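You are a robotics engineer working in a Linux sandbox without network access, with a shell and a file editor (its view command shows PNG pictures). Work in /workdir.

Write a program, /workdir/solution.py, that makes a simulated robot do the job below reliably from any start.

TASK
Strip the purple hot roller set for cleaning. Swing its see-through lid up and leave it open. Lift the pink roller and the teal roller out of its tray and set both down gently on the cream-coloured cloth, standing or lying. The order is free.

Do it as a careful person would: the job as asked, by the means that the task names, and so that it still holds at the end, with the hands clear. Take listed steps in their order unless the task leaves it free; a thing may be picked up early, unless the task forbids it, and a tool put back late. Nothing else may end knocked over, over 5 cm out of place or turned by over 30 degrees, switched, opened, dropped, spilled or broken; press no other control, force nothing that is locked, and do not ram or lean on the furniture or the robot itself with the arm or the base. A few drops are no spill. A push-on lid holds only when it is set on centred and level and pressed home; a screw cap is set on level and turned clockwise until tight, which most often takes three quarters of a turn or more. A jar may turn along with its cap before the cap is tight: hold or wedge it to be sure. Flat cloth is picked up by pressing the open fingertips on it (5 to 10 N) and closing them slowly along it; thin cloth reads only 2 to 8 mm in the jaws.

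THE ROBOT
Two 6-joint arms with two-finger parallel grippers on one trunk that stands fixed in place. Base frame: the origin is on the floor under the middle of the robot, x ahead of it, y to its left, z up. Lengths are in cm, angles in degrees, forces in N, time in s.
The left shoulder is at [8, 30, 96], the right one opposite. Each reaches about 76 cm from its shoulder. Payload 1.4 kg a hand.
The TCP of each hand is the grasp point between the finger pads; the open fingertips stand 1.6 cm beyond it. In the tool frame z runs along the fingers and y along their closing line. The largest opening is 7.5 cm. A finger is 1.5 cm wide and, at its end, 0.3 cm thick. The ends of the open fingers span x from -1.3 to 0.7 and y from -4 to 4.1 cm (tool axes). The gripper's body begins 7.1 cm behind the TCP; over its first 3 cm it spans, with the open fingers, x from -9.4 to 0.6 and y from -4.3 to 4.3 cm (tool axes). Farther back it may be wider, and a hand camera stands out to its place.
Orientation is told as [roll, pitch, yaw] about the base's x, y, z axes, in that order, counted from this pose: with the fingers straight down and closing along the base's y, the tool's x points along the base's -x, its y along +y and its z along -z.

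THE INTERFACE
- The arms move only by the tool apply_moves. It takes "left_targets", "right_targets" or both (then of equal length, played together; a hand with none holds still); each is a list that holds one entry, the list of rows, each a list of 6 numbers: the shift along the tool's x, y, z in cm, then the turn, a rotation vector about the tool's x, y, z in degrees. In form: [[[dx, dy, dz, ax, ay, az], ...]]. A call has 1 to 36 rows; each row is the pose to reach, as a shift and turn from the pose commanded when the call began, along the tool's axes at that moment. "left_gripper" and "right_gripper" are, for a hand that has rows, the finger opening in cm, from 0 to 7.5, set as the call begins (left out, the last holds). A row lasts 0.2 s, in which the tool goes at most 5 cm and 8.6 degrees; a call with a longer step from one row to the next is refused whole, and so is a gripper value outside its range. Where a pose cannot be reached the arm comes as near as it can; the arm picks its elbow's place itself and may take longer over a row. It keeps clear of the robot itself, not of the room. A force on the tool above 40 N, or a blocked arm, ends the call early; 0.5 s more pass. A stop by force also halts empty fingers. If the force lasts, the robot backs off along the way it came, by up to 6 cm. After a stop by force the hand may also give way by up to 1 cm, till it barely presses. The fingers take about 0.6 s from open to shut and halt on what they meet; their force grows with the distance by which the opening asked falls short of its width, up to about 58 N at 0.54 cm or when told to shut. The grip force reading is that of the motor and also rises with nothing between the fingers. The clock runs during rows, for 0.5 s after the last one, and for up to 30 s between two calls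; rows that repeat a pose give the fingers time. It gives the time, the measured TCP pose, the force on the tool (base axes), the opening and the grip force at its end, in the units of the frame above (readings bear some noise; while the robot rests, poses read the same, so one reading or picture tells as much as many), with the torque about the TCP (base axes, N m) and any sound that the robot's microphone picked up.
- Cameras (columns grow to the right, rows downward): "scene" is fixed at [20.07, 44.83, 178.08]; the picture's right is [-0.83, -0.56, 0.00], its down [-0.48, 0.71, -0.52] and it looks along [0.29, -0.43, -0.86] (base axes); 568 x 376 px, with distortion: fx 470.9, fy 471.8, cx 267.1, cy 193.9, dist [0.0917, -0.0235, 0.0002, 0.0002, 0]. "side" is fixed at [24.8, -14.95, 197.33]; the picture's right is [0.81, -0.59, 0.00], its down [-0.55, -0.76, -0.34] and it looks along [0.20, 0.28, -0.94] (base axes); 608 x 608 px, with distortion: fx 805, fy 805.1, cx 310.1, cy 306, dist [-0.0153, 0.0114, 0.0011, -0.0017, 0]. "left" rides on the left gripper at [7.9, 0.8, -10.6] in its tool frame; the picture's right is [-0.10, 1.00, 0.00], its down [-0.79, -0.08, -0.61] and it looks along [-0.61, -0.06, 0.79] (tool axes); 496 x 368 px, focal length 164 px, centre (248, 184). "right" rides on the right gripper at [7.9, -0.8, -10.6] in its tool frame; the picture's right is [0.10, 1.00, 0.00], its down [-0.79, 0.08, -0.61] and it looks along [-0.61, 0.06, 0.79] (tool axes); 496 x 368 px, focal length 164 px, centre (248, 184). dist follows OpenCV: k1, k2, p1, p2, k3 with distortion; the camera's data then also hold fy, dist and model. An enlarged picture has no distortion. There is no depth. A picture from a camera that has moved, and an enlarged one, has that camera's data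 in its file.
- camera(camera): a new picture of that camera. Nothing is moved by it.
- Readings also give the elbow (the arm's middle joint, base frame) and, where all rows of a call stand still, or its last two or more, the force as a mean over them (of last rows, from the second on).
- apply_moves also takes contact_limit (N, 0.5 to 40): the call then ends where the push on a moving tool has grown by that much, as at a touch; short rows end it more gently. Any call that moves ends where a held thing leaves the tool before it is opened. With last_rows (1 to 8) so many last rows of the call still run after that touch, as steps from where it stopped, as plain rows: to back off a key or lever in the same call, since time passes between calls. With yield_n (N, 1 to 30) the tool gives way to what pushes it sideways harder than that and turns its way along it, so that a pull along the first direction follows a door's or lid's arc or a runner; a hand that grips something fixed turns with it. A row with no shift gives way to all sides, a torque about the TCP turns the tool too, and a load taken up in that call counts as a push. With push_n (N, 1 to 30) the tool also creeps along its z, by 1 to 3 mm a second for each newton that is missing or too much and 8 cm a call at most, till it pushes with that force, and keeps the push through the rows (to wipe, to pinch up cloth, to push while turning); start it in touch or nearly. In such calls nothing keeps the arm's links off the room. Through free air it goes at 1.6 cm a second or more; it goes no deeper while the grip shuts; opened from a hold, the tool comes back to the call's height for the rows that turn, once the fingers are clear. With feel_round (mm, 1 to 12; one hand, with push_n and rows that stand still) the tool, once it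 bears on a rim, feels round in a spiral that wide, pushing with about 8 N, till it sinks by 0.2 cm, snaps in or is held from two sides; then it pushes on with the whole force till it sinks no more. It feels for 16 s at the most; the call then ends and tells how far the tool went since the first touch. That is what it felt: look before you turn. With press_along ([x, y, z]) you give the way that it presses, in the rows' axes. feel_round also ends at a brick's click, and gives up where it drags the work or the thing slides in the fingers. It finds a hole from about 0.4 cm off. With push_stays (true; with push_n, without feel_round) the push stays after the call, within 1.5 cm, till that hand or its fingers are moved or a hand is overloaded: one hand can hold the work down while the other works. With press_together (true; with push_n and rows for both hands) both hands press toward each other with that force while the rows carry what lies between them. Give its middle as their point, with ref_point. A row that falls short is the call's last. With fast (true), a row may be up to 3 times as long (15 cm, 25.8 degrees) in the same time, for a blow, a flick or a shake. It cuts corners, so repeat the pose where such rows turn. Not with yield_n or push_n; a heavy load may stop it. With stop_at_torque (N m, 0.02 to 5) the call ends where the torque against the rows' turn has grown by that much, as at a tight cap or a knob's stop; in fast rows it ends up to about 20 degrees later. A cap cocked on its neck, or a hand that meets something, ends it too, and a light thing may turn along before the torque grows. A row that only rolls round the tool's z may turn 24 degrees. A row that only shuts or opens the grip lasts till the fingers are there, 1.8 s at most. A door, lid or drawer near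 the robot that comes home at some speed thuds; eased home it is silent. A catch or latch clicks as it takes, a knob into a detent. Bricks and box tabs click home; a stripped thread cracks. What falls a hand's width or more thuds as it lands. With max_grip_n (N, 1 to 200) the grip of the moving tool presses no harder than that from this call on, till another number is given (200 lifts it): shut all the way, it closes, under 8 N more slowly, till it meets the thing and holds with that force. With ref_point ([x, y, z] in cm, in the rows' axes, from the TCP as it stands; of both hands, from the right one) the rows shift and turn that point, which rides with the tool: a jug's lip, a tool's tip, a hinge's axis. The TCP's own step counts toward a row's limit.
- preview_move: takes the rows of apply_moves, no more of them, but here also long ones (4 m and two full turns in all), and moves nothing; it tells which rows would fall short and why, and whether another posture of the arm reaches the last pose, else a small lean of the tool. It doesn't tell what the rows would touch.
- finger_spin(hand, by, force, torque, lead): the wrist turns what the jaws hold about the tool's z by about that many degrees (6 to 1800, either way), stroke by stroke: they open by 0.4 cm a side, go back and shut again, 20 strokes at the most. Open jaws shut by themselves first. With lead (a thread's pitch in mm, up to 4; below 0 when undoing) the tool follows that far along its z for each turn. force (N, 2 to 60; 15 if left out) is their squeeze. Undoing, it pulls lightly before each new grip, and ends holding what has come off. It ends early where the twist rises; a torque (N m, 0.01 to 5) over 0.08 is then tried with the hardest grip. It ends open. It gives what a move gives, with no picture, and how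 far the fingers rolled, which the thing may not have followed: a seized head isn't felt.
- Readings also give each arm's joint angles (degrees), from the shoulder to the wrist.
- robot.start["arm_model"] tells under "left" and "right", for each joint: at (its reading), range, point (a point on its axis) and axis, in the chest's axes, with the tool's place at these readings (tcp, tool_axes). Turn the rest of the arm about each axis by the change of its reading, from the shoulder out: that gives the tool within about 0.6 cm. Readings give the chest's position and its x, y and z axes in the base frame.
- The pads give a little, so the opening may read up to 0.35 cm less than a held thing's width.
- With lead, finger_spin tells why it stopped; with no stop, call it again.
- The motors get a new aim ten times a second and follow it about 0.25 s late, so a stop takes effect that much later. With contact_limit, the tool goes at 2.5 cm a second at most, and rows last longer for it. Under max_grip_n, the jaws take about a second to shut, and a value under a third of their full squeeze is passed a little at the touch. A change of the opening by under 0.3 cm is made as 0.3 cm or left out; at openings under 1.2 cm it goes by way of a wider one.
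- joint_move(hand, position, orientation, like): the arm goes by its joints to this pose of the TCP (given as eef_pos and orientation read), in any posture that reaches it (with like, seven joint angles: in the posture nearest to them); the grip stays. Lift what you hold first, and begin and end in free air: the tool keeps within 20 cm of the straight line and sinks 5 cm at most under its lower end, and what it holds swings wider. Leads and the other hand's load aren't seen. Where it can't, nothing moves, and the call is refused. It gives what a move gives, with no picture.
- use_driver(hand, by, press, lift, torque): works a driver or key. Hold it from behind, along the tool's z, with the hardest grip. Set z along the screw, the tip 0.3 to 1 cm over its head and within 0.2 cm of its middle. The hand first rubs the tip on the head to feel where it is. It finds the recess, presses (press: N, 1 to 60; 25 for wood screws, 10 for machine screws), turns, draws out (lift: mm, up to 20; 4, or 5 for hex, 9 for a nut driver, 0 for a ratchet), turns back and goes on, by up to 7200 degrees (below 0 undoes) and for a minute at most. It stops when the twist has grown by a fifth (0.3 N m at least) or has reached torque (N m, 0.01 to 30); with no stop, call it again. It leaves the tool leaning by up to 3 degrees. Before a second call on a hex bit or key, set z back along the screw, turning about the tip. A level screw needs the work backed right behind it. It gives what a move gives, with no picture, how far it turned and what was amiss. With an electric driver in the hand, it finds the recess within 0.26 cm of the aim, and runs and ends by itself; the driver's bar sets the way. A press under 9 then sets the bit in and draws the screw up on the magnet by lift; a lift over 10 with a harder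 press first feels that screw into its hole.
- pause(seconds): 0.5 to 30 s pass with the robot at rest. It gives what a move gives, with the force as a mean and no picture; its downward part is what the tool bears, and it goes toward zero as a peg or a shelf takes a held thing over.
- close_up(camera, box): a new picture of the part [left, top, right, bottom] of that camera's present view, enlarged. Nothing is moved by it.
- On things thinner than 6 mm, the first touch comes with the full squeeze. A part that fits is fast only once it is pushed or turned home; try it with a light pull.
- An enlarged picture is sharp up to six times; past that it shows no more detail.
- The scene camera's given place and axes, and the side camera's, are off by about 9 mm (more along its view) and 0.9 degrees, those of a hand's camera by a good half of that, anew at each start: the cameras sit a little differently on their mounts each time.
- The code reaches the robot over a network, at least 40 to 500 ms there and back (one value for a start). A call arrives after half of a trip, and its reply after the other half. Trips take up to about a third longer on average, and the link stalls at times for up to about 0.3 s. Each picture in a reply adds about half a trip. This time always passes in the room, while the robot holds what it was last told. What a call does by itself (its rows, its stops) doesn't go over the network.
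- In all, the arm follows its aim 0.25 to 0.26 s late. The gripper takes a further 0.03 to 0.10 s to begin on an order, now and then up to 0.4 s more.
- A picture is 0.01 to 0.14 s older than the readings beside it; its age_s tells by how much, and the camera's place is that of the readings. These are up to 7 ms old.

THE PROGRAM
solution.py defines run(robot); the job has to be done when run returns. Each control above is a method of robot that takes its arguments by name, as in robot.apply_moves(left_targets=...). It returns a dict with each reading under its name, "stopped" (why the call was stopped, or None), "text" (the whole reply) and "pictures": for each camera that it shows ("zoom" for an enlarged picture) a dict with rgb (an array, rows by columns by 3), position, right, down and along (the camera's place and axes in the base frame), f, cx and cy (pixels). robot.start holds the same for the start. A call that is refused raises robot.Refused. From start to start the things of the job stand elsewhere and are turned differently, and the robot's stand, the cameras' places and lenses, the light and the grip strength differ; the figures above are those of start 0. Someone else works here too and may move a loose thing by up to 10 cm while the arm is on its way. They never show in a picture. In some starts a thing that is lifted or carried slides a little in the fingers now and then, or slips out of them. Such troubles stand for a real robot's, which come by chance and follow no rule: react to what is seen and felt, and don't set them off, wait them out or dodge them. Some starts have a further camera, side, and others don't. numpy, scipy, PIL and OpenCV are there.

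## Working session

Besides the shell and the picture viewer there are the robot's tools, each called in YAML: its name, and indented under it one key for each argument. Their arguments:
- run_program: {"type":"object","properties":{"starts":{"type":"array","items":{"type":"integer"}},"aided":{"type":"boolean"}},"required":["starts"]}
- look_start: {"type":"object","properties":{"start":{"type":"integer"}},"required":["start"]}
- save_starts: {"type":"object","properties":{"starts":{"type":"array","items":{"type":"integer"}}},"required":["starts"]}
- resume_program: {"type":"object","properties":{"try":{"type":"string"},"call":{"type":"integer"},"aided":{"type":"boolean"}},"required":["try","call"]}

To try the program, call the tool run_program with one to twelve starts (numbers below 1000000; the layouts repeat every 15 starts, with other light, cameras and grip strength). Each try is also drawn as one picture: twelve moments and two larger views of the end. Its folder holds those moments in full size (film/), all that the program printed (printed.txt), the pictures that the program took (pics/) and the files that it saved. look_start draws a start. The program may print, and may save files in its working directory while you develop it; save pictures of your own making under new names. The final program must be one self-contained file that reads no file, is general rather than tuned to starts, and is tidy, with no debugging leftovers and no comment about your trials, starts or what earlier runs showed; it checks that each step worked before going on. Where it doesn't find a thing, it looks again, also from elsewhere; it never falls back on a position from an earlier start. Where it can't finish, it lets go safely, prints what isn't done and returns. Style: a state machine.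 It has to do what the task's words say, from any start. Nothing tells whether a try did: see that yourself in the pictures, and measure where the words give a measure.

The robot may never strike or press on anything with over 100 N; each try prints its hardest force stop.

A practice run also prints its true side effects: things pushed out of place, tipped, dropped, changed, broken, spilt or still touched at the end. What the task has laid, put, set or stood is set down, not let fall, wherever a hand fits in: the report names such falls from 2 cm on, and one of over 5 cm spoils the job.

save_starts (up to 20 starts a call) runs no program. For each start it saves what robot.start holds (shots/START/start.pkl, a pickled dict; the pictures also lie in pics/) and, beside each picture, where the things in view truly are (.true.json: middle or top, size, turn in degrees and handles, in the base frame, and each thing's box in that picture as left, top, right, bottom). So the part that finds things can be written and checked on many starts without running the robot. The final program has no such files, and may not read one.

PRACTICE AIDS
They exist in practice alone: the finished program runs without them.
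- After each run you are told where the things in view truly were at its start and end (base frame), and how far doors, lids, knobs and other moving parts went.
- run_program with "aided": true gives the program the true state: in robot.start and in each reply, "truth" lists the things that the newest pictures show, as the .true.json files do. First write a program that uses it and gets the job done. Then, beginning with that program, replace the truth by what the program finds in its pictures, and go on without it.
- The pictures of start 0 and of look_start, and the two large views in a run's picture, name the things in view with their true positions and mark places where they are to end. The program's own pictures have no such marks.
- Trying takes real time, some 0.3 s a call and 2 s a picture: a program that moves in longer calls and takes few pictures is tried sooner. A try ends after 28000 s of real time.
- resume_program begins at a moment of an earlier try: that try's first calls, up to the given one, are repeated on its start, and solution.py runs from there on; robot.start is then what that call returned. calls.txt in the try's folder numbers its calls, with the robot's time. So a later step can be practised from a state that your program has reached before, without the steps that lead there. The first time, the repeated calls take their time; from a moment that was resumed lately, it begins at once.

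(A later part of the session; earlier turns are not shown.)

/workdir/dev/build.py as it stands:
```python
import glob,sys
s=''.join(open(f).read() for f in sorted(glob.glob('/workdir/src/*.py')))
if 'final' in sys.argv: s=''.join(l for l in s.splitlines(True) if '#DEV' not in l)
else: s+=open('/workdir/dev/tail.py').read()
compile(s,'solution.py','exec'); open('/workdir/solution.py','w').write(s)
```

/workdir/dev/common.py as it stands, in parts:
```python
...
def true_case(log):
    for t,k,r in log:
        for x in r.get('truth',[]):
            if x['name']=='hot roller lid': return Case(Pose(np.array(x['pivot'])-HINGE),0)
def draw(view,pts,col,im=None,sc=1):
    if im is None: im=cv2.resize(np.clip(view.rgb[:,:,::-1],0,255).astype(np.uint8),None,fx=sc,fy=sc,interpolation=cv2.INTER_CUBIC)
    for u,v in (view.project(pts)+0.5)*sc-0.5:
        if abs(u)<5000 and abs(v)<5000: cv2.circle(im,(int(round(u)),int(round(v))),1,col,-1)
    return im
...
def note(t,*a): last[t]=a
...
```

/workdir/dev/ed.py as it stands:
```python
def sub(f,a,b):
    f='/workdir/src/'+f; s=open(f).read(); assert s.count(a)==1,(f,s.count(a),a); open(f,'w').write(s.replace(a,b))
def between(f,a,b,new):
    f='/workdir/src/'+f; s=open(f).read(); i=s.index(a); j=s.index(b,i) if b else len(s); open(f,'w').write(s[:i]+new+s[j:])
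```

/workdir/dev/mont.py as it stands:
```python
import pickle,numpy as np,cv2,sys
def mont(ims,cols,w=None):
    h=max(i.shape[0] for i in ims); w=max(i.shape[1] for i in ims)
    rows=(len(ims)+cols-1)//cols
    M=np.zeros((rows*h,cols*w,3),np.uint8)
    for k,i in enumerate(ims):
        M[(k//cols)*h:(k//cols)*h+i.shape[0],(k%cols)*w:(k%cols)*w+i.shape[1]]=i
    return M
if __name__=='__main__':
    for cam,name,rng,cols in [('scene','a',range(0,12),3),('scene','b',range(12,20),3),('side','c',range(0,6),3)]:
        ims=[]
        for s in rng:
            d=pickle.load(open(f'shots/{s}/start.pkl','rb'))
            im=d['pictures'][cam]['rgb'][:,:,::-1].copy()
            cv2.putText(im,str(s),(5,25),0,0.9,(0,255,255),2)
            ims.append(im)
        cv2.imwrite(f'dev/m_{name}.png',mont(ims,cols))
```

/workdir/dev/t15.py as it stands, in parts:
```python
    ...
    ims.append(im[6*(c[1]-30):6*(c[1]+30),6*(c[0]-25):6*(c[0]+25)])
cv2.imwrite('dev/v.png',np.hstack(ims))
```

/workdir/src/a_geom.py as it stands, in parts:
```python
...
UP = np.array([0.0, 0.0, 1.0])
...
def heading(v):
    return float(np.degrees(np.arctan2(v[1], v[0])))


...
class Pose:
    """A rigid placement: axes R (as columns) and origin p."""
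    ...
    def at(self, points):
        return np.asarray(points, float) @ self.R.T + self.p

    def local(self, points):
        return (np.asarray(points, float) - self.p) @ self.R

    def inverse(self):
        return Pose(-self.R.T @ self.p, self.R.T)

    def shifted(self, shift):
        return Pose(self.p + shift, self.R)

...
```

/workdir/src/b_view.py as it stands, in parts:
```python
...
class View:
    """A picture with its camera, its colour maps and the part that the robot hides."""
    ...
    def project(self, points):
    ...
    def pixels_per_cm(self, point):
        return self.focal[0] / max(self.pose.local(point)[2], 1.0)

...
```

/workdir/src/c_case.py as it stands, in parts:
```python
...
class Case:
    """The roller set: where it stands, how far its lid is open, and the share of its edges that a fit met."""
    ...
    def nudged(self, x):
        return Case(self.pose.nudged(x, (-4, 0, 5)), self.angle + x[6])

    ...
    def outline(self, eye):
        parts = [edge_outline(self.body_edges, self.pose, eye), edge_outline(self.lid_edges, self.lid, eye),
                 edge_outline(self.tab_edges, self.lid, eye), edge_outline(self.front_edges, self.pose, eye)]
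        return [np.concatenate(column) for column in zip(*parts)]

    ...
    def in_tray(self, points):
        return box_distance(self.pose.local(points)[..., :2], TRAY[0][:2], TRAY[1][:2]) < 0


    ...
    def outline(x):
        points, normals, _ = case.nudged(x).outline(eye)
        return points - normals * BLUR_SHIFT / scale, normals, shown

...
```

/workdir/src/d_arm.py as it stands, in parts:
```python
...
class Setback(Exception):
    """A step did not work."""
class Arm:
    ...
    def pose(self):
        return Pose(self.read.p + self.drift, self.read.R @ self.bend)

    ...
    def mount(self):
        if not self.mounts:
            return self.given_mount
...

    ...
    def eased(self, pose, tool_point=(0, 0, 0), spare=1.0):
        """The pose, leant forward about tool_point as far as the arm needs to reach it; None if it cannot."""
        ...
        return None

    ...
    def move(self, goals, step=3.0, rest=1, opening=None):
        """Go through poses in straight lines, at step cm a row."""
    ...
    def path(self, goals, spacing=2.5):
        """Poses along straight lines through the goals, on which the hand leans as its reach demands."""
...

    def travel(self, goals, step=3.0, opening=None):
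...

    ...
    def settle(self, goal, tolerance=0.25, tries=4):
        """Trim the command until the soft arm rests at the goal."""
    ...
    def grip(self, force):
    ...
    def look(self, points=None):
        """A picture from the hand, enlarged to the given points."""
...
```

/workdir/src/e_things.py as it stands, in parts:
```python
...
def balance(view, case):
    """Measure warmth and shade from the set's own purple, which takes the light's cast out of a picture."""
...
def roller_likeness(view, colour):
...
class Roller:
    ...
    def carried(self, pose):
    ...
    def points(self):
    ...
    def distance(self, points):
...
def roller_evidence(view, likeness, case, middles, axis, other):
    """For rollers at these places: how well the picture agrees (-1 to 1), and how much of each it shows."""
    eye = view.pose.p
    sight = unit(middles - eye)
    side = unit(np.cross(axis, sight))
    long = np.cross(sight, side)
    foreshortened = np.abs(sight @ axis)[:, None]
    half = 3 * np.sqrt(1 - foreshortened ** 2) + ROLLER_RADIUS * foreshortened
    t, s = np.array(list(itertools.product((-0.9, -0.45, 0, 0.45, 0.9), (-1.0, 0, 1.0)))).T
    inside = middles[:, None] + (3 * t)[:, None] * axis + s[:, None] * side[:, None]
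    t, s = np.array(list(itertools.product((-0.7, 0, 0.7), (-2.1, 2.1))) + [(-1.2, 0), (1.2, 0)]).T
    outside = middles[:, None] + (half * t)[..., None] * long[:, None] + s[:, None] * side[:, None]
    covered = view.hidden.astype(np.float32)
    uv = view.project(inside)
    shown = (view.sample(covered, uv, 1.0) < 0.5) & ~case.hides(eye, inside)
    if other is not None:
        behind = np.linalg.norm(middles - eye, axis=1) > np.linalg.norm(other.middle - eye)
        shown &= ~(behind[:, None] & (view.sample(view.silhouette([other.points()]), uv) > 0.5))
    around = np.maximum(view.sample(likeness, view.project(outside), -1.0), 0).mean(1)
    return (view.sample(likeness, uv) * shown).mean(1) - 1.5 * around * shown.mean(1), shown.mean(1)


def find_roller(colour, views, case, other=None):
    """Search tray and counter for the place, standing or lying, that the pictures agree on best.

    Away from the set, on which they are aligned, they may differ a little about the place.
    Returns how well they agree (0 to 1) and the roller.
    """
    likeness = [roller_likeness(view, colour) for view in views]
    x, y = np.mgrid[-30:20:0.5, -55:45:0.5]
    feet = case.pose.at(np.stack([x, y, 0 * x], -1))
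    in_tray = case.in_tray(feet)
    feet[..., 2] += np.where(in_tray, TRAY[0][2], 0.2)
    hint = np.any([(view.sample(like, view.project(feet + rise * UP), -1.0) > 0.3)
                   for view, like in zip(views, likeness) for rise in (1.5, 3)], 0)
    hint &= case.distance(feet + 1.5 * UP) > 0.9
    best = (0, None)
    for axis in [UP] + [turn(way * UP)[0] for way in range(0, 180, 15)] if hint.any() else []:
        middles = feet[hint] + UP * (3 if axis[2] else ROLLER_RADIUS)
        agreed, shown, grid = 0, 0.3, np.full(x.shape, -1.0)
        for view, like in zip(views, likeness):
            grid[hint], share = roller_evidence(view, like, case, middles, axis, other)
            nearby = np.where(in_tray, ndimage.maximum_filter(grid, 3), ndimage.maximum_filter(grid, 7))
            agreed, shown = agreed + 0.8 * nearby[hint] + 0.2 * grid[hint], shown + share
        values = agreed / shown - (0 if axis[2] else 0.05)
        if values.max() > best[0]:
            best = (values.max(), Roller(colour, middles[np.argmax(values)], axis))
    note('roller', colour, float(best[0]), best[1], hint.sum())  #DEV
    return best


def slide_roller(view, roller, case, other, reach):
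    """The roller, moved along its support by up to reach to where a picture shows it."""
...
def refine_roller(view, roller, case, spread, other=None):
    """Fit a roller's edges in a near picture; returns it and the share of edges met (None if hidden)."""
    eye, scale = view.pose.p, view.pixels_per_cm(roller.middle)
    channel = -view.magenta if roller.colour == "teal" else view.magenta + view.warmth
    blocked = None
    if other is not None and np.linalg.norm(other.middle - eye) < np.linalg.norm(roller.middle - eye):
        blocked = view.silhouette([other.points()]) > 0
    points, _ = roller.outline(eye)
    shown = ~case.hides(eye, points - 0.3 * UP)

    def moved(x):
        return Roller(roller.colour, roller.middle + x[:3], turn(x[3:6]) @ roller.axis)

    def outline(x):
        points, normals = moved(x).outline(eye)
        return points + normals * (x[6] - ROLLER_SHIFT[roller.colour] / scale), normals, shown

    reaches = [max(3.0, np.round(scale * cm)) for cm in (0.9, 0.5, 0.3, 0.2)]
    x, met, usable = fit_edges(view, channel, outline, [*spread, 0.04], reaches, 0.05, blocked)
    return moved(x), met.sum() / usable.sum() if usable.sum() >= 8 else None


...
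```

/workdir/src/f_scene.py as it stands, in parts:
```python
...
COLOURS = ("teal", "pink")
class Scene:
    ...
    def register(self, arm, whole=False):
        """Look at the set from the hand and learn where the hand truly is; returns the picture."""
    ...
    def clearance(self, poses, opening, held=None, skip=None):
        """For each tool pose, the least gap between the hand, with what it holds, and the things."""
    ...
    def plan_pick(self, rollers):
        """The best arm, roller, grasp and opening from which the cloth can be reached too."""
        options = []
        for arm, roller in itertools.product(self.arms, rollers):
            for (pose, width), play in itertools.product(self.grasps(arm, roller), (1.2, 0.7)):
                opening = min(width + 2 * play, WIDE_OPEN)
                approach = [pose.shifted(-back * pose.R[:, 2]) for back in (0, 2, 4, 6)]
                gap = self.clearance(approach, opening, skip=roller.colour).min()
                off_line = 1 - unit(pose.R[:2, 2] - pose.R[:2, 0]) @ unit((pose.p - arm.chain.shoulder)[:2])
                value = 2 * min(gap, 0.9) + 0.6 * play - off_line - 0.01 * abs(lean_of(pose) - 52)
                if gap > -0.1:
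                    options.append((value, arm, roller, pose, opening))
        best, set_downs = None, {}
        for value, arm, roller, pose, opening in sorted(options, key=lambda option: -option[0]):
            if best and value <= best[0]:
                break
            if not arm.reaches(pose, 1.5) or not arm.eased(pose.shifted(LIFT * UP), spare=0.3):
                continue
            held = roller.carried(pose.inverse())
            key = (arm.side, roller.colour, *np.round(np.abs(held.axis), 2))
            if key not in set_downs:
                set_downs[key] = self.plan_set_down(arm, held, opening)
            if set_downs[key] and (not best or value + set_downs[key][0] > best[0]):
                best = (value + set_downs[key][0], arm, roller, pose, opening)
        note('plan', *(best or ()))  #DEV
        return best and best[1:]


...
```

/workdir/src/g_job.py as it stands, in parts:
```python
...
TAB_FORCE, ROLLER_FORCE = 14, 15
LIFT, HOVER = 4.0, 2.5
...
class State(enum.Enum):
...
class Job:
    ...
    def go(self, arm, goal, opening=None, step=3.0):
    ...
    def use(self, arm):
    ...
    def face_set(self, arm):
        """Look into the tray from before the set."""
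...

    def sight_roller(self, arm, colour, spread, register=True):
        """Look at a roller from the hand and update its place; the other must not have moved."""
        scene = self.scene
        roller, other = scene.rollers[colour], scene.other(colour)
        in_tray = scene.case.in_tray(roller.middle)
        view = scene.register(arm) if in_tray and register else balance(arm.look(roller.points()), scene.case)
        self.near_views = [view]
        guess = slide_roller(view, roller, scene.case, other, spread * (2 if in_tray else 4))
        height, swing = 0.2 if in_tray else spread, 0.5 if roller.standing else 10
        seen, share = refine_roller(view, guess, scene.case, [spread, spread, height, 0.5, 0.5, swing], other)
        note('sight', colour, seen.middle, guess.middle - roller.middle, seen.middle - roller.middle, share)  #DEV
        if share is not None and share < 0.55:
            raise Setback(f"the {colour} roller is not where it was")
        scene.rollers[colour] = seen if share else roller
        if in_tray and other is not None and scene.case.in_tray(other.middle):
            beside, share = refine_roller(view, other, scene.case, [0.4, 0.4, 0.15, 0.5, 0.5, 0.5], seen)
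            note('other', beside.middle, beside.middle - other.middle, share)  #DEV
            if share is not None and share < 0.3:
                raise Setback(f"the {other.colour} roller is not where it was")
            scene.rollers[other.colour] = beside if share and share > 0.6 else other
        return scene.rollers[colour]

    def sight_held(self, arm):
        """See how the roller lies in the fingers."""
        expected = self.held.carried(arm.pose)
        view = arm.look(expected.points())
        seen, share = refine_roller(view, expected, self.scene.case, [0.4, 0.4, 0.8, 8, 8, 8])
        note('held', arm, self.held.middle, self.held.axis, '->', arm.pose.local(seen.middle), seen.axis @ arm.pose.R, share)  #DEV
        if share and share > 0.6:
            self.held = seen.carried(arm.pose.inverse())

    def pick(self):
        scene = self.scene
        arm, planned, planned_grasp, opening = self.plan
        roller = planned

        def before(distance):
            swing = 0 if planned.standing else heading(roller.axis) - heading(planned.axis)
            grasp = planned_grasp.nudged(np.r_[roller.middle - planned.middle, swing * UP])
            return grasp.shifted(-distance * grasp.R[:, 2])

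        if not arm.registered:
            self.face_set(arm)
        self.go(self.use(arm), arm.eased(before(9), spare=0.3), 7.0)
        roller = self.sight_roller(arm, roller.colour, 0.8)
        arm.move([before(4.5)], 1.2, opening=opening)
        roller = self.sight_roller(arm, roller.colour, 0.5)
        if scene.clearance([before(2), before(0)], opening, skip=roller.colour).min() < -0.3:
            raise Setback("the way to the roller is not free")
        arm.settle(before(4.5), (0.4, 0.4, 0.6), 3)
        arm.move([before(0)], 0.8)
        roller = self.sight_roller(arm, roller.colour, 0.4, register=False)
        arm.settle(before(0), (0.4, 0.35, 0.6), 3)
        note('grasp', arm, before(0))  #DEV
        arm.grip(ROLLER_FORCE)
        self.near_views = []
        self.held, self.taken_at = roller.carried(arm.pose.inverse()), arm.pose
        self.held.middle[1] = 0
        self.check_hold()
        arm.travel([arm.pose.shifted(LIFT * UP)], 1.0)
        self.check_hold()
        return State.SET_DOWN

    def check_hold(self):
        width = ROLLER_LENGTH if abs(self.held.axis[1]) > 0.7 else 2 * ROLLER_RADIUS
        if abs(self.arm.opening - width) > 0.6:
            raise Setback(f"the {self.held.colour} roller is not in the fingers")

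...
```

run_program:
  starts: [4,12,3]
  aided: true

```text
start 4: the program ran to its end; ended at 183 s after 93 calls; force stops 0; side effects: none; picture: runs/013_start4/film.png
truly, at the start (base frame, cm): hot roller lid middle [62.9, 6.0, 100.7], turned to -0.0 degrees (shut 0.0, open 95.0); hair roller middle [63.6, 13.0, 99.1], turned -1.0 degrees; cotton handkerchief middle [53.7, -22.7, 90.1], its own corners [[67.9, -36.5, 90.1], [67.7, -10.5, 90.2], [41.2, -10.0, 90.1], [41.4, -36.0, 90.5]], 100% lying open; hair roller middle [62.5, -1.2, 99.1], turned 92.0 degrees; blue washcloth middle [56.8, 35.1, 90.3], its own corners [[71.2, 25.2, 90.3], [67.1, 48.7, 90.3], [43.2, 44.8, 90.3], [47.4, 21.2, 90.4]], 100% lying open; folding counter side top drawer middle [58.6, -15.8, 74.2], slid to 0.0 (shut 0.0, open 36.0); hot roller set power switch middle [55.1, -0.5, 92.8], turned to -24.0 degrees (shut -24.0, open 24.0); hot roller set middle [63.0, 6.0, 94.2], turned -90.0 degrees; folding counter cupboard right door middle [41.8, 30.9, 47.5], turned to 0.0 degrees (shut 0.0, open 105.0)
truly, at the end (base frame, cm): hot roller lid middle [74.2, 6.0, 103.0], turned to 90.5 degrees (shut 0.0, open 95.0); hair roller middle [53.2, -19.0, 93.1], turned -43.0 degrees; cotton handkerchief middle [53.7, -22.7, 90.1], its own corners [[67.9, -36.5, 90.1], [67.7, -10.5, 90.2], [41.2, -10.0, 90.1], [41.4, -36.0, 90.5]], 100% lying open; hair roller middle [52.0, -26.4, 93.1], turned 34.0 degrees; blue washcloth middle [56.8, 35.1, 90.3], its own corners [[71.2, 25.2, 90.3], [67.1, 48.7, 90.3], [43.2, 44.8, 90.3], [47.4, 21.2, 90.4]], 100% lying open
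truly, parts that move: hot roller lid turns from 0 (shut) to 95 (open) degrees: -0 at the start, -0 to 91.1 on the way, 90.5 at the end; folding counter side top drawer slides from 0 (shut) to 360 (open) mm: 0 at the start, 0 to 0 on the way, 0 at the end; hot roller set power switch turns from -24 (shut) to 24 (open) degrees: -24 at the start, -24 to -24 on the way, -24 at the end; folding counter cupboard right door turns from 0 (shut) to 105 (open) degrees: 0 at the start, 0 to 0 on the way, 0 at the end; counter scale tare button slides from 0 (shut) to 2 (open) mm: -0 at the start, -0 to -0 on the way, -0 at the end; steam iron heat dial turns from 0 (shut) to 270 (open) degrees: 0 at the start, 0 to 0 on the way, 0 at the end; spin dryer power switch turns from -24 (shut) to 24 (open) degrees: -24 at the start, -24 to -24 on the way, -24 at the end
Done: the lid stands open and both rollers rest on the cloth.

start 12: the program ran to its end; ended at 212 s after 101 calls; force stops 0; side effects: none; picture: runs/013_start12/film.png
truly, at the start (base frame, cm): hot roller lid middle [62.9, 6.0, 100.7], turned to -0.0 degrees (shut 0.0, open 95.0); hair roller middle [65.3, 6.6, 99.1], turned 173.0 degrees; cotton handkerchief middle [53.7, -22.7, 90.1], its own corners [[67.9, -36.5, 90.1], [67.7, -10.5, 90.2], [41.2, -10.0, 90.1], [41.4, -36.0, 90.5]], 100% lying open; hair roller middle [59.2, 2.0, 99.1], turned 111.0 degrees; blue washcloth middle [56.8, 35.1, 90.3], its own corners [[71.2, 25.2, 90.3], [67.1, 48.7, 90.3], [43.2, 44.8, 90.3], [47.4, 21.2, 90.4]], 100% lying open; folding counter side top drawer middle [58.6, -15.8, 74.2], slid to 0.0 (shut 0.0, open 36.0); hot roller set power switch middle [55.1, -0.5, 92.8], turned to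 -24.0 degrees (shut -24.0, open 24.0); hot roller set middle [63.0, 6.0, 94.2], turned -90.0 degrees; folding counter cupboard right door middle [41.8, 30.9, 47.5], turned to 0.0 degrees (shut 0.0, open 105.0)
truly, at the end (base frame, cm): hot roller lid middle [74.2, 6.0, 103.0], turned to 89.8 degrees (shut 0.0, open 95.0); hair roller middle [50.7, -19.6, 93.1], turned 147.0 degrees; cotton handkerchief middle [53.7, -22.7, 90.1], its own corners [[67.8, -36.5, 90.1], [67.7, -10.5, 90.2], [41.2, -10.0, 90.1], [41.4, -36.0, 90.5]], 100% lying open; hair roller middle [50.8, -26.1, 93.1], turned 90.0 degrees; blue washcloth middle [56.8, 35.1, 90.3], its own corners [[71.2, 25.2, 90.3], [67.1, 48.7, 90.3], [43.2, 44.8, 90.3], [47.4, 21.2, 90.4]], 100% lying open; catch cup middle [50.0, 72.0, 94.3], turned 90.0 degrees; spin dryer power switch middle [65.1, 49.5, 110.6], turned to -24.0 degrees (shut -24.0, open 24.0)
truly, parts that move: hot roller lid turns from 0 (shut) to 95 (open) degrees: -0 at the start, -0 to 89.8 on the way, 89.8 at the end; folding counter side top drawer slides from 0 (shut) to 360 (open) mm: 0 at the start, 0 to 0 on the way, 0 at the end; hot roller set power switch turns from -24 (shut) to 24 (open) degrees: -24 at the start, -24 to -24 on the way, -24 at the end; folding counter cupboard right door turns from 0 (shut) to 105 (open) degrees: 0 at the start, 0 to 0 on the way, 0 at the end; spin dryer power switch turns from -24 (shut) to 24 (open) degrees: -24 at the start, -24 to -24 on the way, -24 at the end; counter scale tare button slides from 0 (shut) to 2 (open) mm: -0 at the start, -0 to -0 on the way, -0 at the end; steam iron heat dial turns from 0 (shut) to 270 (open) degrees: 0 at the start, 0 to 0 on the way, 0 at the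 end; folding counter side second drawer slides from 0 (shut) to 360 (open) mm: 0 at the start, 0 to 0 on the way, 0 at the end
OPEN_LID: the left arm stopped: stopped in row 8 (left hand): the held thing left the tool; the commanded pose is now the measured one
Done: the lid stands open and both rollers rest on the cloth.

start 3: the program ran to its end; ended at 306 s after 146 calls; force stops 0; side effects: none; picture: runs/013_start3/film.png
truly, at the start (base frame, cm): hot roller lid middle [62.9, 11.0, 100.7], turned to -0.0 degrees (shut 0.0, open 95.0); hair roller middle [64.2, 15.1, 99.1], turned 84.0 degrees; cotton handkerchief middle [53.7, -17.7, 90.1], its own corners [[67.9, -31.5, 90.1], [67.7, -5.5, 90.2], [41.2, -5.0, 90.1], [41.4, -31.0, 90.5]], 100% lying open; hair roller middle [59.1, 17.4, 99.1], turned -152.0 degrees; blue washcloth middle [56.8, 40.1, 90.3], its own corners [[71.2, 30.2, 90.3], [67.1, 53.7, 90.3], [43.2, 49.8, 90.3], [47.4, 26.2, 90.4]], 100% lying open; hot roller set power switch middle [55.1, 4.5, 92.8], turned to -24.0 degrees (shut -24.0, open 24.0); folding counter side top drawer middle [58.6, -10.8, 74.2], slid to 0.0 (shut 0.0, open 36.0); hot roller set middle [63.0, 11.0, 94.2], turned -90.0 degrees; folding counter cupboard right door middle [41.8, 35.9, 47.5], turned to 0.0 degrees (shut 0.0, open 105.0)
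truly, at the end (base frame, cm): hot roller lid middle [74.5, 11.0, 102.8], turned to 92.3 degrees (shut 0.0, open 95.0); hair roller middle [49.1, -20.9, 93.1], turned 57.0 degrees; cotton handkerchief middle [53.7, -17.7, 90.1], its own corners [[67.9, -31.5, 90.1], [67.7, -5.5, 90.2], [41.2, -5.0, 90.1], [41.4, -31.0, 90.5]], 100% lying open; hair roller middle [53.2, -13.2, 93.1], turned -178.0 degrees; blue washcloth middle [56.8, 40.1, 90.3], its own corners [[71.2, 30.2, 90.3], [67.1, 53.7, 90.3], [43.2, 49.8, 90.3], [47.4, 26.2, 90.4]], 100% lying open; catch cup middle [50.0, 77.0, 94.3], turned 90.0 degrees; spin dryer power switch middle [65.1, 54.5, 110.6], turned to -24.0 degrees (shut -24.0, open 24.0)
truly, parts that move: hot roller lid turns from 0 (shut) to 95 (open) degrees: -0 at the start, -0 to 92.3 on the way, 92.3 at the end; hot roller set power switch turns from -24 (shut) to 24 (open) degrees: -24 at the start, -24 to -24 on the way, -24 at the end; folding counter side top drawer slides from 0 (shut) to 360 (open) mm: 0 at the start, 0 to 0 on the way, 0 at the end; folding counter cupboard right door turns from 0 (shut) to 105 (open) degrees: 0 at the start, 0 to 0 on the way, 0 at the end; spin dryer power switch turns from -24 (shut) to 24 (open) degrees: -24 at the start, -24 to -24 on the way, -24 at the end; counter scale tare button slides from 0 (shut) to 2 (open) mm: -0 at the start, -0 to -0 on the way, -0 at the end; steam iron heat dial turns from 0 (shut) to 270 (open) degrees: 0 at the start, 0 to 0 on the way, 0 at the end; folding counter side second drawer slides from 0 (shut) to 360 (open) mm: 0 at the start, 0 to 0 on the way, 0 at the end
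PICK: the pink roller is not where it was
PICK: the pink roller is not where it was
PICK: the pink roller is not where it was
Done: the lid stands open and both rollers rest on the cloth.
```

```bash
cd /workdir && cut -c1-190 runs/013_start12/notes.txt | grep -v -e state -e route -e lower -e ' fit ' | sed -n '9,22p'; echo; cut -c1-200 runs/013_start3/notes.txt | grep -e sight -e other -e setback -e ' roller ' -e plan -e held -e grasp -e ' lid '| head -50
```

```text
11 move l p[51.08  6.27 98.75] o[ -1. -59.   1.] lag[-0.13 -0.14  0.71] w6.99 F[-1. -0.  2.] 2 {}
12 register l p[51.12  6.33 98.77] o[ -0. -59.   1.] lag[-0.13 -0.14  0.71] w6.99 F[-1. -0.  2.] case[61.86  6.37 91.28] yaw0.5 lid0.0 drift[-2.29 -0.29  2.09] bend[ 1.4 -3.6 -0.5]
13 move l p[53.24  6.3  98.54] o[ -1. -59.   1.] lag[-0.27 -0.13  0.52] w6.99 F[-6.  2. -1.] 4 {}
14 register l p[53.24  6.31 98.57] o[ -1. -59.   1.] lag[-0.27 -0.13  0.52] w6.99 F[-6.  2. -1.] case[61.86  6.37 91.28] yaw0.5 lid0.1 drift[-2.29 -0.28  2.12] bend[ 1.3 -4.2 -0.5]
14 pinch l p[53.24  6.31 98.57] o[ -1. -59.   1.] lag[-0.27 -0.13  0.52] w6.99 F[-6.  2. -1.] pose[53.26  6.29 98.64] o[ -0. -58.   1.]
15 move l p[53.23  6.31 98.34] o[ -0. -59.   1.] lag[-0.28 -0.13  0.29] w4.99 F[-4.  2. -0.] 10 {'left_gripper': 0.0, 'max_grip_n': 14}
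16 move l p[ 54.76   6.35 103.61] o[  3. -62.  -3.] lag[-1.28 -0.04 -2.52] w4.99 F[-3.  2. -3.] 12 {}
16 arc l p[ 54.76   6.35 103.61] o[  3. -62.  -3.] lag[-1.28 -0.04 -2.52] w4.99 F[-3.  2. -3.] [-12.87   0.03   5.76]
17 move l p[ 61.38   6.27 110.22] o[  4. -74.  -4.] lag[-1.03 -0.15 -0.89] w4.99 F[-10.   4.  -3.] 11 {}
17 arc l p[ 61.38   6.27 110.22] o[  4. -74.  -4.] lag[-1.03 -0.15 -0.89] w4.99 F[-10.   4.  -3.] [-6.2  -0.11 12.57]
18 move l p[ 67.3    6.1  112.45] o[ -3. -83.   3.] lag[-0.99 -0.36  0.58] w2.00 F[-8.  5. -3.] 8 {}
18 setback the left arm stopped: stopped in row 8 (left hand): the held thing left the tool; the commanded pose is now the measured one
19 move l p[ 67.3    6.15 112.47] o[ -3. -83.   3.] lag[ 0.    0.05 -0.48] w4.51 F[ 0. -1.  0.] 4 {'left_gripper': 4.5}
20 move l p[ 61.72   6.26 113.24] o[  3. -82.  -3.] lag[ 0.38  0.13 -1.42] w4.51 F[ 6. -3.  2.] 7 {}

19 lid case[64.49 10.79 92.41] yaw-1.0 lid86.8
27 roller teal 0.64 teal[ 60.11  17.37 101.51] ax[0. 0. 1.] 476
27 roller pink 0.84 pink[ 66.07  15.26 101.51] ax[0. 0. 1.] 471
27 plan 2.42 l p[ 27.04  46.01 107.26] o[  0. -20.  38.] lag[ 0.06 -0.11 -0.11] w6.99 F[-1. -2. -3.] pink[ 66.07  15.26 101.51] ax[0. 0. 1.] pose[ 66.07  15.26 103.01] o[  0. -56. -14.] 5.50
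29 sight pink [ 65.5   14.81 101.43] [-0.27 -0.8   0.  ] [-0.57 -0.44 -0.08] 1.00
29 other [ 60.3   17.38 101.51] [ 0.19  0.01 -0.  ] 1.00
31 sight pink [ 65.45  15.   101.56] [-0.17  0.    0.  ] [-0.05  0.18  0.13] 1.00
31 other [ 60.5   17.46 101.51] [0.2  0.09 0.  ] 1.00
34 sight pink [ 65.18  15.3  101.56] [-0.4  0.   0. ] [-0.27  0.3   0.  ] 0.44
34 setback the pink roller is not where it was
44 roller teal 0.67 teal[ 60.11  17.37 101.51] ax[0. 0. 1.] 636
44 roller pink 0.86 pink[ 66.07  15.26 101.51] ax[0. 0. 1.] 536
44 plan 2.42 l p[ 27.12  46.06 107.66] o[ -0. -20.  38.] lag[-0.01 -0.17  0.09] w6.97 F[-2. -2. -3.] pink[ 66.07  15.26 101.51] ax[0. 0. 1.] pose[ 66.07  15.26 103.01] o[  0. -56. -14.] 5.50
46 sight pink [ 65.23  14.92 101.47] [-0.8  -0.53  0.  ] [-0.84 -0.34 -0.05] 1.00
46 other [ 60.31  17.38 101.49] [ 0.2   0.02 -0.02] 1.00
48 sight pink [ 64.99  15.22 101.57] [-0.33  0.17  0.  ] [-0.24  0.3   0.11] 0.95
48 other [ 60.52  17.4  101.53] [0.22 0.02 0.04] 1.00
51 sight pink [ 64.99  15.22 101.57] [0. 0. 0.] [0. 0. 0.] 0.00
51 setback the pink roller is not where it was
61 roller teal 0.67 teal[ 60.11  17.37 101.51] ax[0. 0. 1.] 513
61 roller pink 0.87 pink[ 66.07  15.26 101.51] ax[0. 0. 1.] 484
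61 plan 2.42 l p[ 26.94  46.28 107.39] o[  0. -20.  38.] lag[-0.03  0.04  0.02] w6.99 F[1. 1. 1.] pink[ 66.07  15.26 101.51] ax[0. 0. 1.] pose[ 66.07  15.26 103.01] o[  0. -56. -14.] 5.50
63 sight pink [ 65.57  14.81 101.42] [-0.27 -0.8   0.  ] [-0.5  -0.45 -0.09] 1.00
63 other [ 60.31  17.37 101.5 ] [ 0.2   0.01 -0.01] 1.00
65 sight pink [ 65.51  14.98 101.56] [-0.17  0.    0.  ] [-0.06  0.18  0.14] 1.00
65 other [ 60.51  17.46 101.51] [0.2  0.09 0.  ] 1.00
68 sight pink [ 65.51  14.98 101.56] [0. 0. 0.] [0. 0. 0.] 0.00
68 setback the pink roller is not where it was
78 roller teal 0.67 teal[ 60.11  17.37 101.51] ax[0. 0. 1.] 768
78 roller pink 0.84 pink[ 66.07  15.26 101.51] ax[0. 0. 1.] 530
78 plan 2.42 l p[ 26.96  46.23 107.46] o[  0. -20.  38.] lag[0.02 0.15 0.05] w6.99 F[-1. -1. -3.] pink[ 66.07  15.26 101.51] ax[0. 0. 1.] pose[ 66.07  15.26 103.01] o[  0. -56. -14.] 5.50
80 sight pink [ 65.66  14.9  101.42] [0. 0. 0.] [-0.41 -0.36 -0.09] 0.90
80 other [ 60.36  17.41 101.53] [0.25 0.05 0.02] 1.00
82 sight pink [ 65.77  14.93 101.52] [ 0.   -0.17  0.  ] [0.11 0.03 0.1 ] 1.00
82 other [ 60.53  17.42 101.54] [0.17 0.01 0.01] 1.00
85 sight pink [ 65.77  14.93 101.52] [0. 0. 0.] [0. 0. 0.] None
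85 other [ 60.72  17.53 101.53] [ 0.19  0.11 -0.01] 0.80
85 grasp l p[ 65.93  14.82 103.12] o[  0. -55. -14.] lag[-0.4   0.07  0.05] w5.49 F[-7.  2. -2.] pose[ 65.77  14.93 103.02] o[  0. -56. -14.]
88 held l p[ 66.13  14.75 108.24] o[  0. -57. -14.] lag[-0.03 -0.02  0.41] w3.00 F[-13.   4.  -6.] [1.73 0.   0.67] [-0.83  0.   -0.56] -> [ 1.44 -0.07  1.  ] [-0.91 -0.04 -0.4 ] 0.79
91 held l p[ 50.8  -20.49  99.73] o[  0. -59. -49.] lag[-0.08  0.33 -0.79] w2.98 F[-8. 10. -5.] [ 1.44 -0.07  1.  ] [-0.91 -0.04 -0.4 ] -> [ 1.66 -0.01  0.78] [-0.86 -0.01 -0.5 ] 1.00
95 held l p[ 51.04 -21.03 101.02] o[  0. -61. -49.] lag[0.01 0.06 0.56] w2.98 F[-2.  4. -0.] [ 1.66 -0.01  0.78] [-0.86 -0.01 -0.5 ] -> [ 1.67 -0.    0.74] [-0.86 -0.01 -0.52] 1.00
114 roller teal 0.54 teal[ 60.11  17.37 101.51] ax[0. 0. 1.] 184
114 roller pink 0.87 pink[ 50.43 -20.47  95.61] ax[0. 0. 1.] 946
114 plan 2.43 l p[ 27.07  46.01 107.48] o[ -0. -20.  37.] lag[ 0.1  -0.1  -0.15] w5.98 F[ 2. -1. -0.] teal[ 60.11  17.37 101.51] ax[0. 0. 1.] pose[ 60.11  17.37 103.01] o[ -0. -52. -21.] 5.50
116 sight teal [ 61.11  17.17 101.41] [ 1.6  -0.27  0.  ] [ 1.   -0.19 -0.1 ] 1.00
118 sight teal [ 61.45  17.06 101.37] [0.83 0.   0.  ] [ 0.33 -0.11 -0.04] 1.00
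121 sight teal [ 61.19  17.19 101.63] [0. 0. 0.] [-0.25  0.14  0.25] 1.00
123 grasp l p[ 61.32  17.21 102.63] o[ -0. -51. -21.] lag[-0.03  0.04 -1.23] w5.49 F[ 0.  1. -2.] pose[ 61.19  17.19 103.13] o[ -0. -52. -21.]
126 held l p[ 61.24  17.09 107.72] o[ -0. -52. -21.] lag[-0.09 -0.09  0.14] w3.01 F[-6.  1. -3.] [1.22 0.   0.81] [-0.78 -0.   -0.63] -> [ 1.44 -0.01  0.49] [-0.79 -0.01 -0.61] 1.00
128 held l p[ 55.44 -13.3  100.75] o[  0. -55. -41.] lag[0.04 0.04 0.66] w2.94 F[-2.  3.  0.] [ 1.44 -0.01  0.49] [-0.79 -0.01 -0.61] -> [ 1.43 -0.03  0.49] [-0.79 -0.02 -0.62] 1.00
```

```bash
cd /workdir && cat >> dev/common.py <<'E'
def load(run):
    return [pickle.load(open(f'{run}/{f}.pkl','rb')) for f in ('log','spied')]
def unkeep(log,k):
    n,name=k['n']; v=View(log[n][2]['pictures'][name]); v.pose=Pose(k['p'],k['R']); v.reference=k['ref']
    v.hidden=np.unpackbits(k['hidden'])[:v.hidden.size].reshape(v.shape)>0; return v
def ucase(c): return Case(Pose(c[0],c[1]),c[2])
def uroll(r): return r and Roller(*r)
E
cat > dev/sights.py <<'E'
from common import *
# usage: run n n n  -> the roller fits at these calls
run=sys.argv[1]; log,S=load(run); ims=[]
for name,n,d in S:
    if name=='refine_roller' and str(n) in sys.argv[2:] and d[3][0]>0.3 and (not ims or n!=lastn):
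        lastn=n
        v=unkeep(log,d[0]); r=uroll(d[1]); out=uroll(d[5]); c=ucase(d[2])
        im=draw(v,r.outline(v.pose.p)[0],(255,0,0)); im=draw(v,out.outline(v.pose.p)[0],(0,255,255),im)
        cs,_=cv2.findContours(v.hidden.astype(np.uint8),cv2.RETR_LIST,cv2.CHAIN_APPROX_NONE); cv2.drawContours(im,cs,-1,(0,200,0),1)
        im=draw(v,c.outline(v.pose.p)[0][c.outline(v.pose.p)[2]],(255,255,255),im)
        cv2.putText(im,'%d %s'%(n,d[6]),(5,15),0,.5,(0,0,255),1); ims.append(im)
cv2.imwrite('dev/v.png',mont(ims,3))
E
python3 dev/sights.py runs/013_start3 31 34 51 68 88 121
```

```text
(no output)
```

View /workdir/dev/v.png

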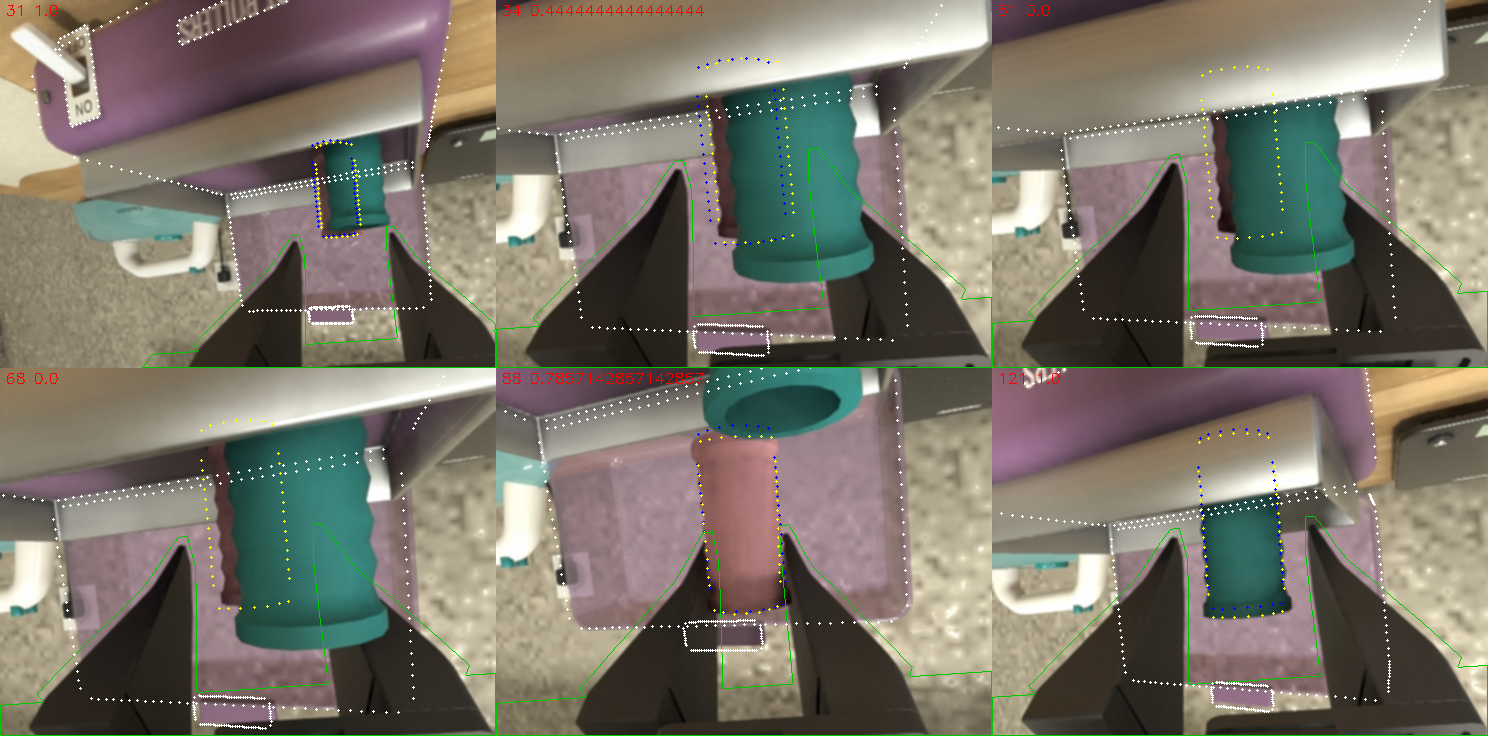

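```bash
cd /workdir && cat > dev/t19.py <<'E'
from common import *
def truths(log,n):
    for m in range(n,0,-1):
        C=[x['centre'] for x in log[m][2].get('truth',[]) if x['name']=='hair roller']
        if len(C)==2: return np.array(C)
for run in sys.argv[1:]:
    log,S=load(run); tc=true_case(log); k=0
    for name,n,d in S:
        if name!='find_rollers': continue
        k+=1
        if k>3: break
        fixed=[unkeep(log,v) for v in d[0]]; c=ucase(d[2]); C=c.pose.at(tc.pose.local(truths(log,n)))
        R=[uroll(r) for r in d[3]]
        for r in R:
            t=C[np.argmin(np.linalg.norm(C-r.middle,axis=1))]; o=[q for q in R if q is not r]; o=o[0] if o else None
            s=''
            for v in fixed:
                q,sh=refine_roller(v,r,c,[.8,.8,.03,.3,.3,.3],o); s+=' %s %.2f'%((q.middle-t)[:2],sh or 0)
            print(run[9:],n,r.colour,'tray' if c.in_tray(r.middle) else 'out ',(r.middle-t)[:2],'|',s)
E
python3 dev/t19.py runs/013*
```

```text
start12 28 teal tray [ 0.7  -0.49] |  [ 0.25 -0.12] 1.00 [ 0.27 -0.32] 0.60
start12 28 pink tray [ 0.2 -0.1] |  [0.15 0.41] 0.57 [ 0.04 -0.7 ] 0.66
start12 63 teal out  [ 0.2 -0.4] |  [ 0.22 -0.48] 1.00 [ 0.14 -0.3 ] 1.00
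start12 63 pink tray [ 0.2 -0.1] |  [0.2  0.38] 0.57 [ 0.06 -0.68] 0.63
start12 101 teal out  [ 0.2 -0.4] |  [ 0.19 -0.53] 1.00 [ 0.15 -0.3 ] 1.00
start12 101 pink out  [ 0.3 -0.4] |  [ 0.16 -0.4 ] 1.00 [-0.26 -0.36] 0.60
start3 27 teal tray [-0.7   0.21] |  [-0.05 -0.11] 0.76 [0.12 0.27] 0.54
start3 27 pink tray [0.41 0.39] |  [ 0.19 -0.65] 0.89 [0.53 0.15] 0.77
start3 44 teal tray [-0.7   0.21] |  [ 0.02 -0.04] 0.76 [0.17 0.27] 0.54
start3 44 pink tray [0.41 0.39] |  [ 0.25 -0.58] 1.00 [-0.05  0.41] 0.71
start3 61 teal tray [-0.7   0.21] |  [ 0.03 -0.15] 0.76 [0.12 0.26] 0.74
start3 61 pink tray [0.41 0.39] |  [ 0.39 -0.61] 0.91 [-0.01  0.43] 0.80
start4 27 teal tray [-0.5  -0.29] |  [-0.15  0.03] 1.00 [-0.24  0.12] 0.57
start4 27 pink tray [0. 0.] |  [0.27 0.46] 0.57 [ 0.23 -0.25] 0.66
start4 62 teal out  [-0.01 -0.6 ] |  [-0.25  0.18] 1.00 [-0.31 -0.49] 0.64
start4 62 pink tray [ 0.49 -0.51] |  [0.35 0.4 ] 0.54 [ 0.23 -0.3 ] 0.63
start4 93 teal out  [ 0.49 -0.61] |  [-0.25  0.13] 1.00 [-0.34 -0.36] 0.62
start4 93 pink out  [0.31 0.5 ] |  [-0.17  0.08] 1.00 [-0.28  0.16] 0.95
```

```bash
cd /workdir && python3 - <<'E'
import sys; sys.path.insert(0,'/workdir/dev')
from ed import *
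sub('e_things.py','''            best = (values.max(), Roller(colour, middles[np.argmax(values)], axis))
''','''            close = np.linalg.norm(middles - middles[np.argmax(values)], axis=1) < 2
            weights = np.maximum(values - values.max() + 0.25, 0) * close
            best = (values.max(), Roller(colour, np.average(middles, 0, weights), axis))
''')
sub('f_scene.py','''                if gap > -0.1:
''','''                if other is not None:
                    sight_line = np.linspace(pose.at(arm.mount.p), roller.middle + UP, 15)
                    value -= 0.4 * max(1.5 - other.distance(sight_line).min(), 0)
                if gap > -0.1:
''')
sub('f_scene.py','''        for arm, roller in itertools.product(self.arms, rollers):
''','''        for arm, roller in itertools.product(self.arms, rollers):
            other = self.other(roller.colour)
''')
between('g_job.py','    def sight_roller','    def sight_held','''    def sight_roller(self, view, colour, spread):
        """Update a roller's place from a near picture; tells whether it is about where it was, or hidden."""
        scene = self.scene
        roller, other = scene.rollers[colour], scene.other(colour)
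        height, reach = (0.2, 2 * spread) if scene.case.in_tray(roller.middle) else (spread, 4 * spread)
        guess = slide_roller(view, roller, scene.case, other, reach)
        swing = 0.5 if roller.standing else 10
        seen, share = refine_roller(view, guess, scene.case, [spread, spread, height, 0.5, 0.5, swing], other)
        note('sight', colour, seen.middle, guess.middle - roller.middle, seen.middle - roller.middle, share)  #DEV
        if share is not None and share > 0.55:
            scene.rollers[colour] = seen
        return share is None or share > 0.55

    def check_rollers(self, arm, colour, spread):
        """Look from the hand whether the rollers still stand as planned."""
        scene = self.scene
        roller, other = scene.rollers[colour], scene.other(colour)
        in_tray = scene.case.in_tray(roller.middle)
        view = scene.register(arm) if in_tray else balance(arm.look(roller.points()), scene.case)
        self.near_views = [view]
        if not self.sight_roller(view, colour, spread):
            raise Setback(f"the {colour} roller is not where it was")
        if in_tray and other is not None and scene.case.in_tray(other.middle):
            beside, share = refine_roller(view, other, scene.case, [0.25, 0.25, 0.15, 0.5, 0.5, 0.5], roller)
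            note('other', beside.middle, beside.middle - other.middle, share)  #DEV
            if share is not None and share < 0.3:
                raise Setback(f"the {other.colour} roller is not where it was")
            scene.rollers[other.colour] = beside if share and share > 0.6 else other

''')
between('g_job.py','    def pick(self)','    def check_hold','''    def pick(self):
        scene = self.scene
        arm, planned, planned_grasp, opening = self.plan
        colour = planned.colour

        def before(distance):
            roller = scene.rollers[colour]
            swing = 0 if planned.standing else heading(roller.axis) - heading(planned.axis)
            grasp = planned_grasp.nudged(np.r_[roller.middle - planned.middle, swing * UP])
            return grasp.shifted(-distance * grasp.R[:, 2])

        if not arm.registered:
            self.face_set(arm)
        self.go(self.use(arm), arm.eased(before(9), spare=0.3), 7.0)
        self.check_rollers(arm, colour, 0.8)
        arm.move([before(4.5)], 1.2, opening=opening)
        self.check_rollers(arm, colour, 0.4)
        if scene.clearance([before(2), before(0)], opening, skip=colour).min() < -0.3:
            raise Setback("the way to the roller is not free")
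        arm.settle(before(4.5), (0.4, 0.4, 0.6), 3)
        arm.move([before(0)], 0.8)
        self.sight_roller(balance(arm.look(scene.rollers[colour].points()), scene.case), colour, 0.3)
        arm.settle(before(0), (0.4, 0.35, 0.6), 3)
        note('grasp', arm, before(0))  #DEV
        arm.grip(ROLLER_FORCE)
        self.held, self.taken_at, self.near_views = scene.rollers[colour].carried(arm.pose.inverse()), arm.pose, []
        self.held.middle[1] = 0
        self.check_hold()
        arm.travel([arm.pose.shifted(LIFT * UP)], 1.0)
        self.check_hold()
        return State.SET_DOWN

''')
sub('e_things.py','[*spread, 0.04]','[*spread, 0.06]')
E
cat > dev/t19.py <<'E'
from common import *
def truths(log,n):
    for m in range(n,0,-1):
        C=[x['centre'] for x in log[m][2].get('truth',[]) if x['name']=='hair roller']
        if len(C)==2: return np.array(C)
for run in sys.argv[1:]:
    log,S=load(run); tc=true_case(log); k=0
    for name,n,d in S:
        if name!='find_rollers': continue
        k+=1
        if k>3: break
        fixed=[unkeep(log,v) for v in d[0]]; near=[unkeep(log,v) for v in d[1]]; c=ucase(d[2]); C=c.pose.at(tc.pose.local(truths(log,n)))
        s=''; t0=time.time()
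        for views in (fixed+near,fixed[:1]+near,fixed[:1]):
            o=None
            for col in COLOURS:
                val,r=find_roller(col,views,c,o); o=r
                t=C[np.argmin(np.linalg.norm(C-r.middle,axis=1))]; s+=' %s%.2f%s'%('' if r.standing else 'L',val,(r.middle-t)[:2])
            s+=' |'
        print(run[9:],n,s,'%.1fs'%(time.time()-t0))
E
python3 dev/t19.py runs/013*; python3 dev/build.py
```

```text
start12 28  0.79[ 0.29 -0.21] 0.82[ 0.11 -0.18] | 0.73[ 0.55 -0.53] 0.78[ 0.32 -0.27] | L0.70[ 1.85 -3.1 ] 0.77[ 0.28 -0.34] | 1.5s
start12 63  0.76[ 0.18 -0.58] 0.66[ 0.18 -0.28] | 0.69[ 0.17 -0.76] 0.53[ 0.35 -0.41] | 0.47[ 0.15 -0.48] 0.75[ 0.25 -0.36] | 1.8s
start12 101  0.66[ 0.09 -0.55] 0.82[ 0.21 -0.43] | 0.55[ 0.17 -1.  ] 0.82[ 0.38 -0.82] | L0.30[ 1.64 -4.37] 0.68[ 0.36 -0.82] | 2.1s
start3 27  0.64[-0.08  0.15] 0.84[-0.06  0.13] | 0.67[0.03 0.25] 0.94[0.11 0.21] | 0.54[0.01 0.49] 0.77[0.06 0.23] | 1.4s
start3 44  0.67[-0.09  0.23] 0.88[0.17 0.23] | 0.71[0.01 0.44] 0.90[0.16 0.26] | 0.53[0.05 0.57] 0.77[0.13 0.37] | 2.1s
start3 61  0.67[-0.03  0.24] 0.87[0.17 0.21] | 0.72[0.1  0.41] 0.90[0.26 0.29] | 0.54[0.03 0.46] 0.77[0.11 0.26] | 1.8s
start4 27  0.67[-0.17 -0.14] 0.90[0.06 0.01] | 0.68[-0.18 -0.2 ] 0.85[ 0.16 -0.05] | 0.77[-0.04 -0.29] 0.77[ 0.16 -0.78] | 1.8s
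start4 62  0.61[-0.16 -0.46] 0.54[ 0.08 -0.27] | 0.70[-0.28 -0.53] L0.65[-1.44  6.02] | L0.49[-0.36 -2.58] 0.77[ 0.16 -0.78] | 2.0s
start4 93  0.49[ 0.18 -0.46] 0.86[0.09 0.2 ] | 0.50[-0.03  0.52] 0.86[-0.04  0.75] | L0.48[-0.41 -4.03] 0.76[-0.16  0.1 ] | 2.6s
```

```bash
cd /workdir && cat > dev/t20.py <<'E'
from common import *
ims=[]
for run,N in (('runs/013_start12',101),('runs/013_start4',93),('runs/013_start3',27)):
    log,S=load(run)
    for name,n,d in S:
        if name=='find_rollers' and n==N:
            for k in d[0]+d[1]:
                v=unkeep(log,k); c=ucase(d[2]); r=uroll(d[3][0]); like=roller_likeness(v,'teal'); uv=v.project(r.middle).astype(int); h=int(v.pixels_per_cm(r.middle)*5)
                print(run,k['n'],v.reference,roller_evidence(v,like,c,r.middle[None],UP,None))
                cut=lambda a: cv2.resize(cv2.getRectSubPix(a,(2*h,2*h),(float(uv[0]),float(uv[1]))),(200,200),interpolation=cv2.INTER_NEAREST)
                ims.append(np.hstack([cut(draw(v,r.outline(v.pose.p)[0][::3],(0,0,255))),cut(cv2.cvtColor(((like+1)*127).astype(np.uint8),cv2.COLOR_GRAY2BGR))]))
cv2.imwrite('dev/v.png',mont(ims,3))
E
python3 dev/t20.py
```

```text
runs/013_start12 (100, 'scene') (np.float32(0.026676793), np.float32(98.1626)) (array([0.28]), array([1.]))
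runs/013_start12 (101, 'side') (np.float32(0.04151243), np.float32(105.42926)) (array([0.98]), array([1.]))
runs/013_start12 (98, 'left') (np.float32(0.080547005), np.float32(107.54816)) (array([0.52]), array([1.]))
runs/013_start4 (92, 'scene') (np.float32(0.03306235), np.float32(73.69847)) (array([-0.03]), array([1.]))
runs/013_start4 (93, 'side') (np.float32(0.03189636), np.float32(85.35701)) (array([0.39]), array([1.]))
runs/013_start4 (90, 'left') (np.float32(0.074235), np.float32(85.323555)) (array([0.69]), array([1.]))
runs/013_start3 (26, 'scene') (np.float32(0.02301668), np.float32(79.016426)) (array([0.48]), array([0.93]))
runs/013_start3 (27, 'side') (np.float32(0.068246715), np.float32(96.18796)) (array([0.58]), array([1.]))
runs/013_start3 (24, 'left') (np.float32(0.05974955), np.float32(69.11325)) (array([0.6]), array([0.6]))
```

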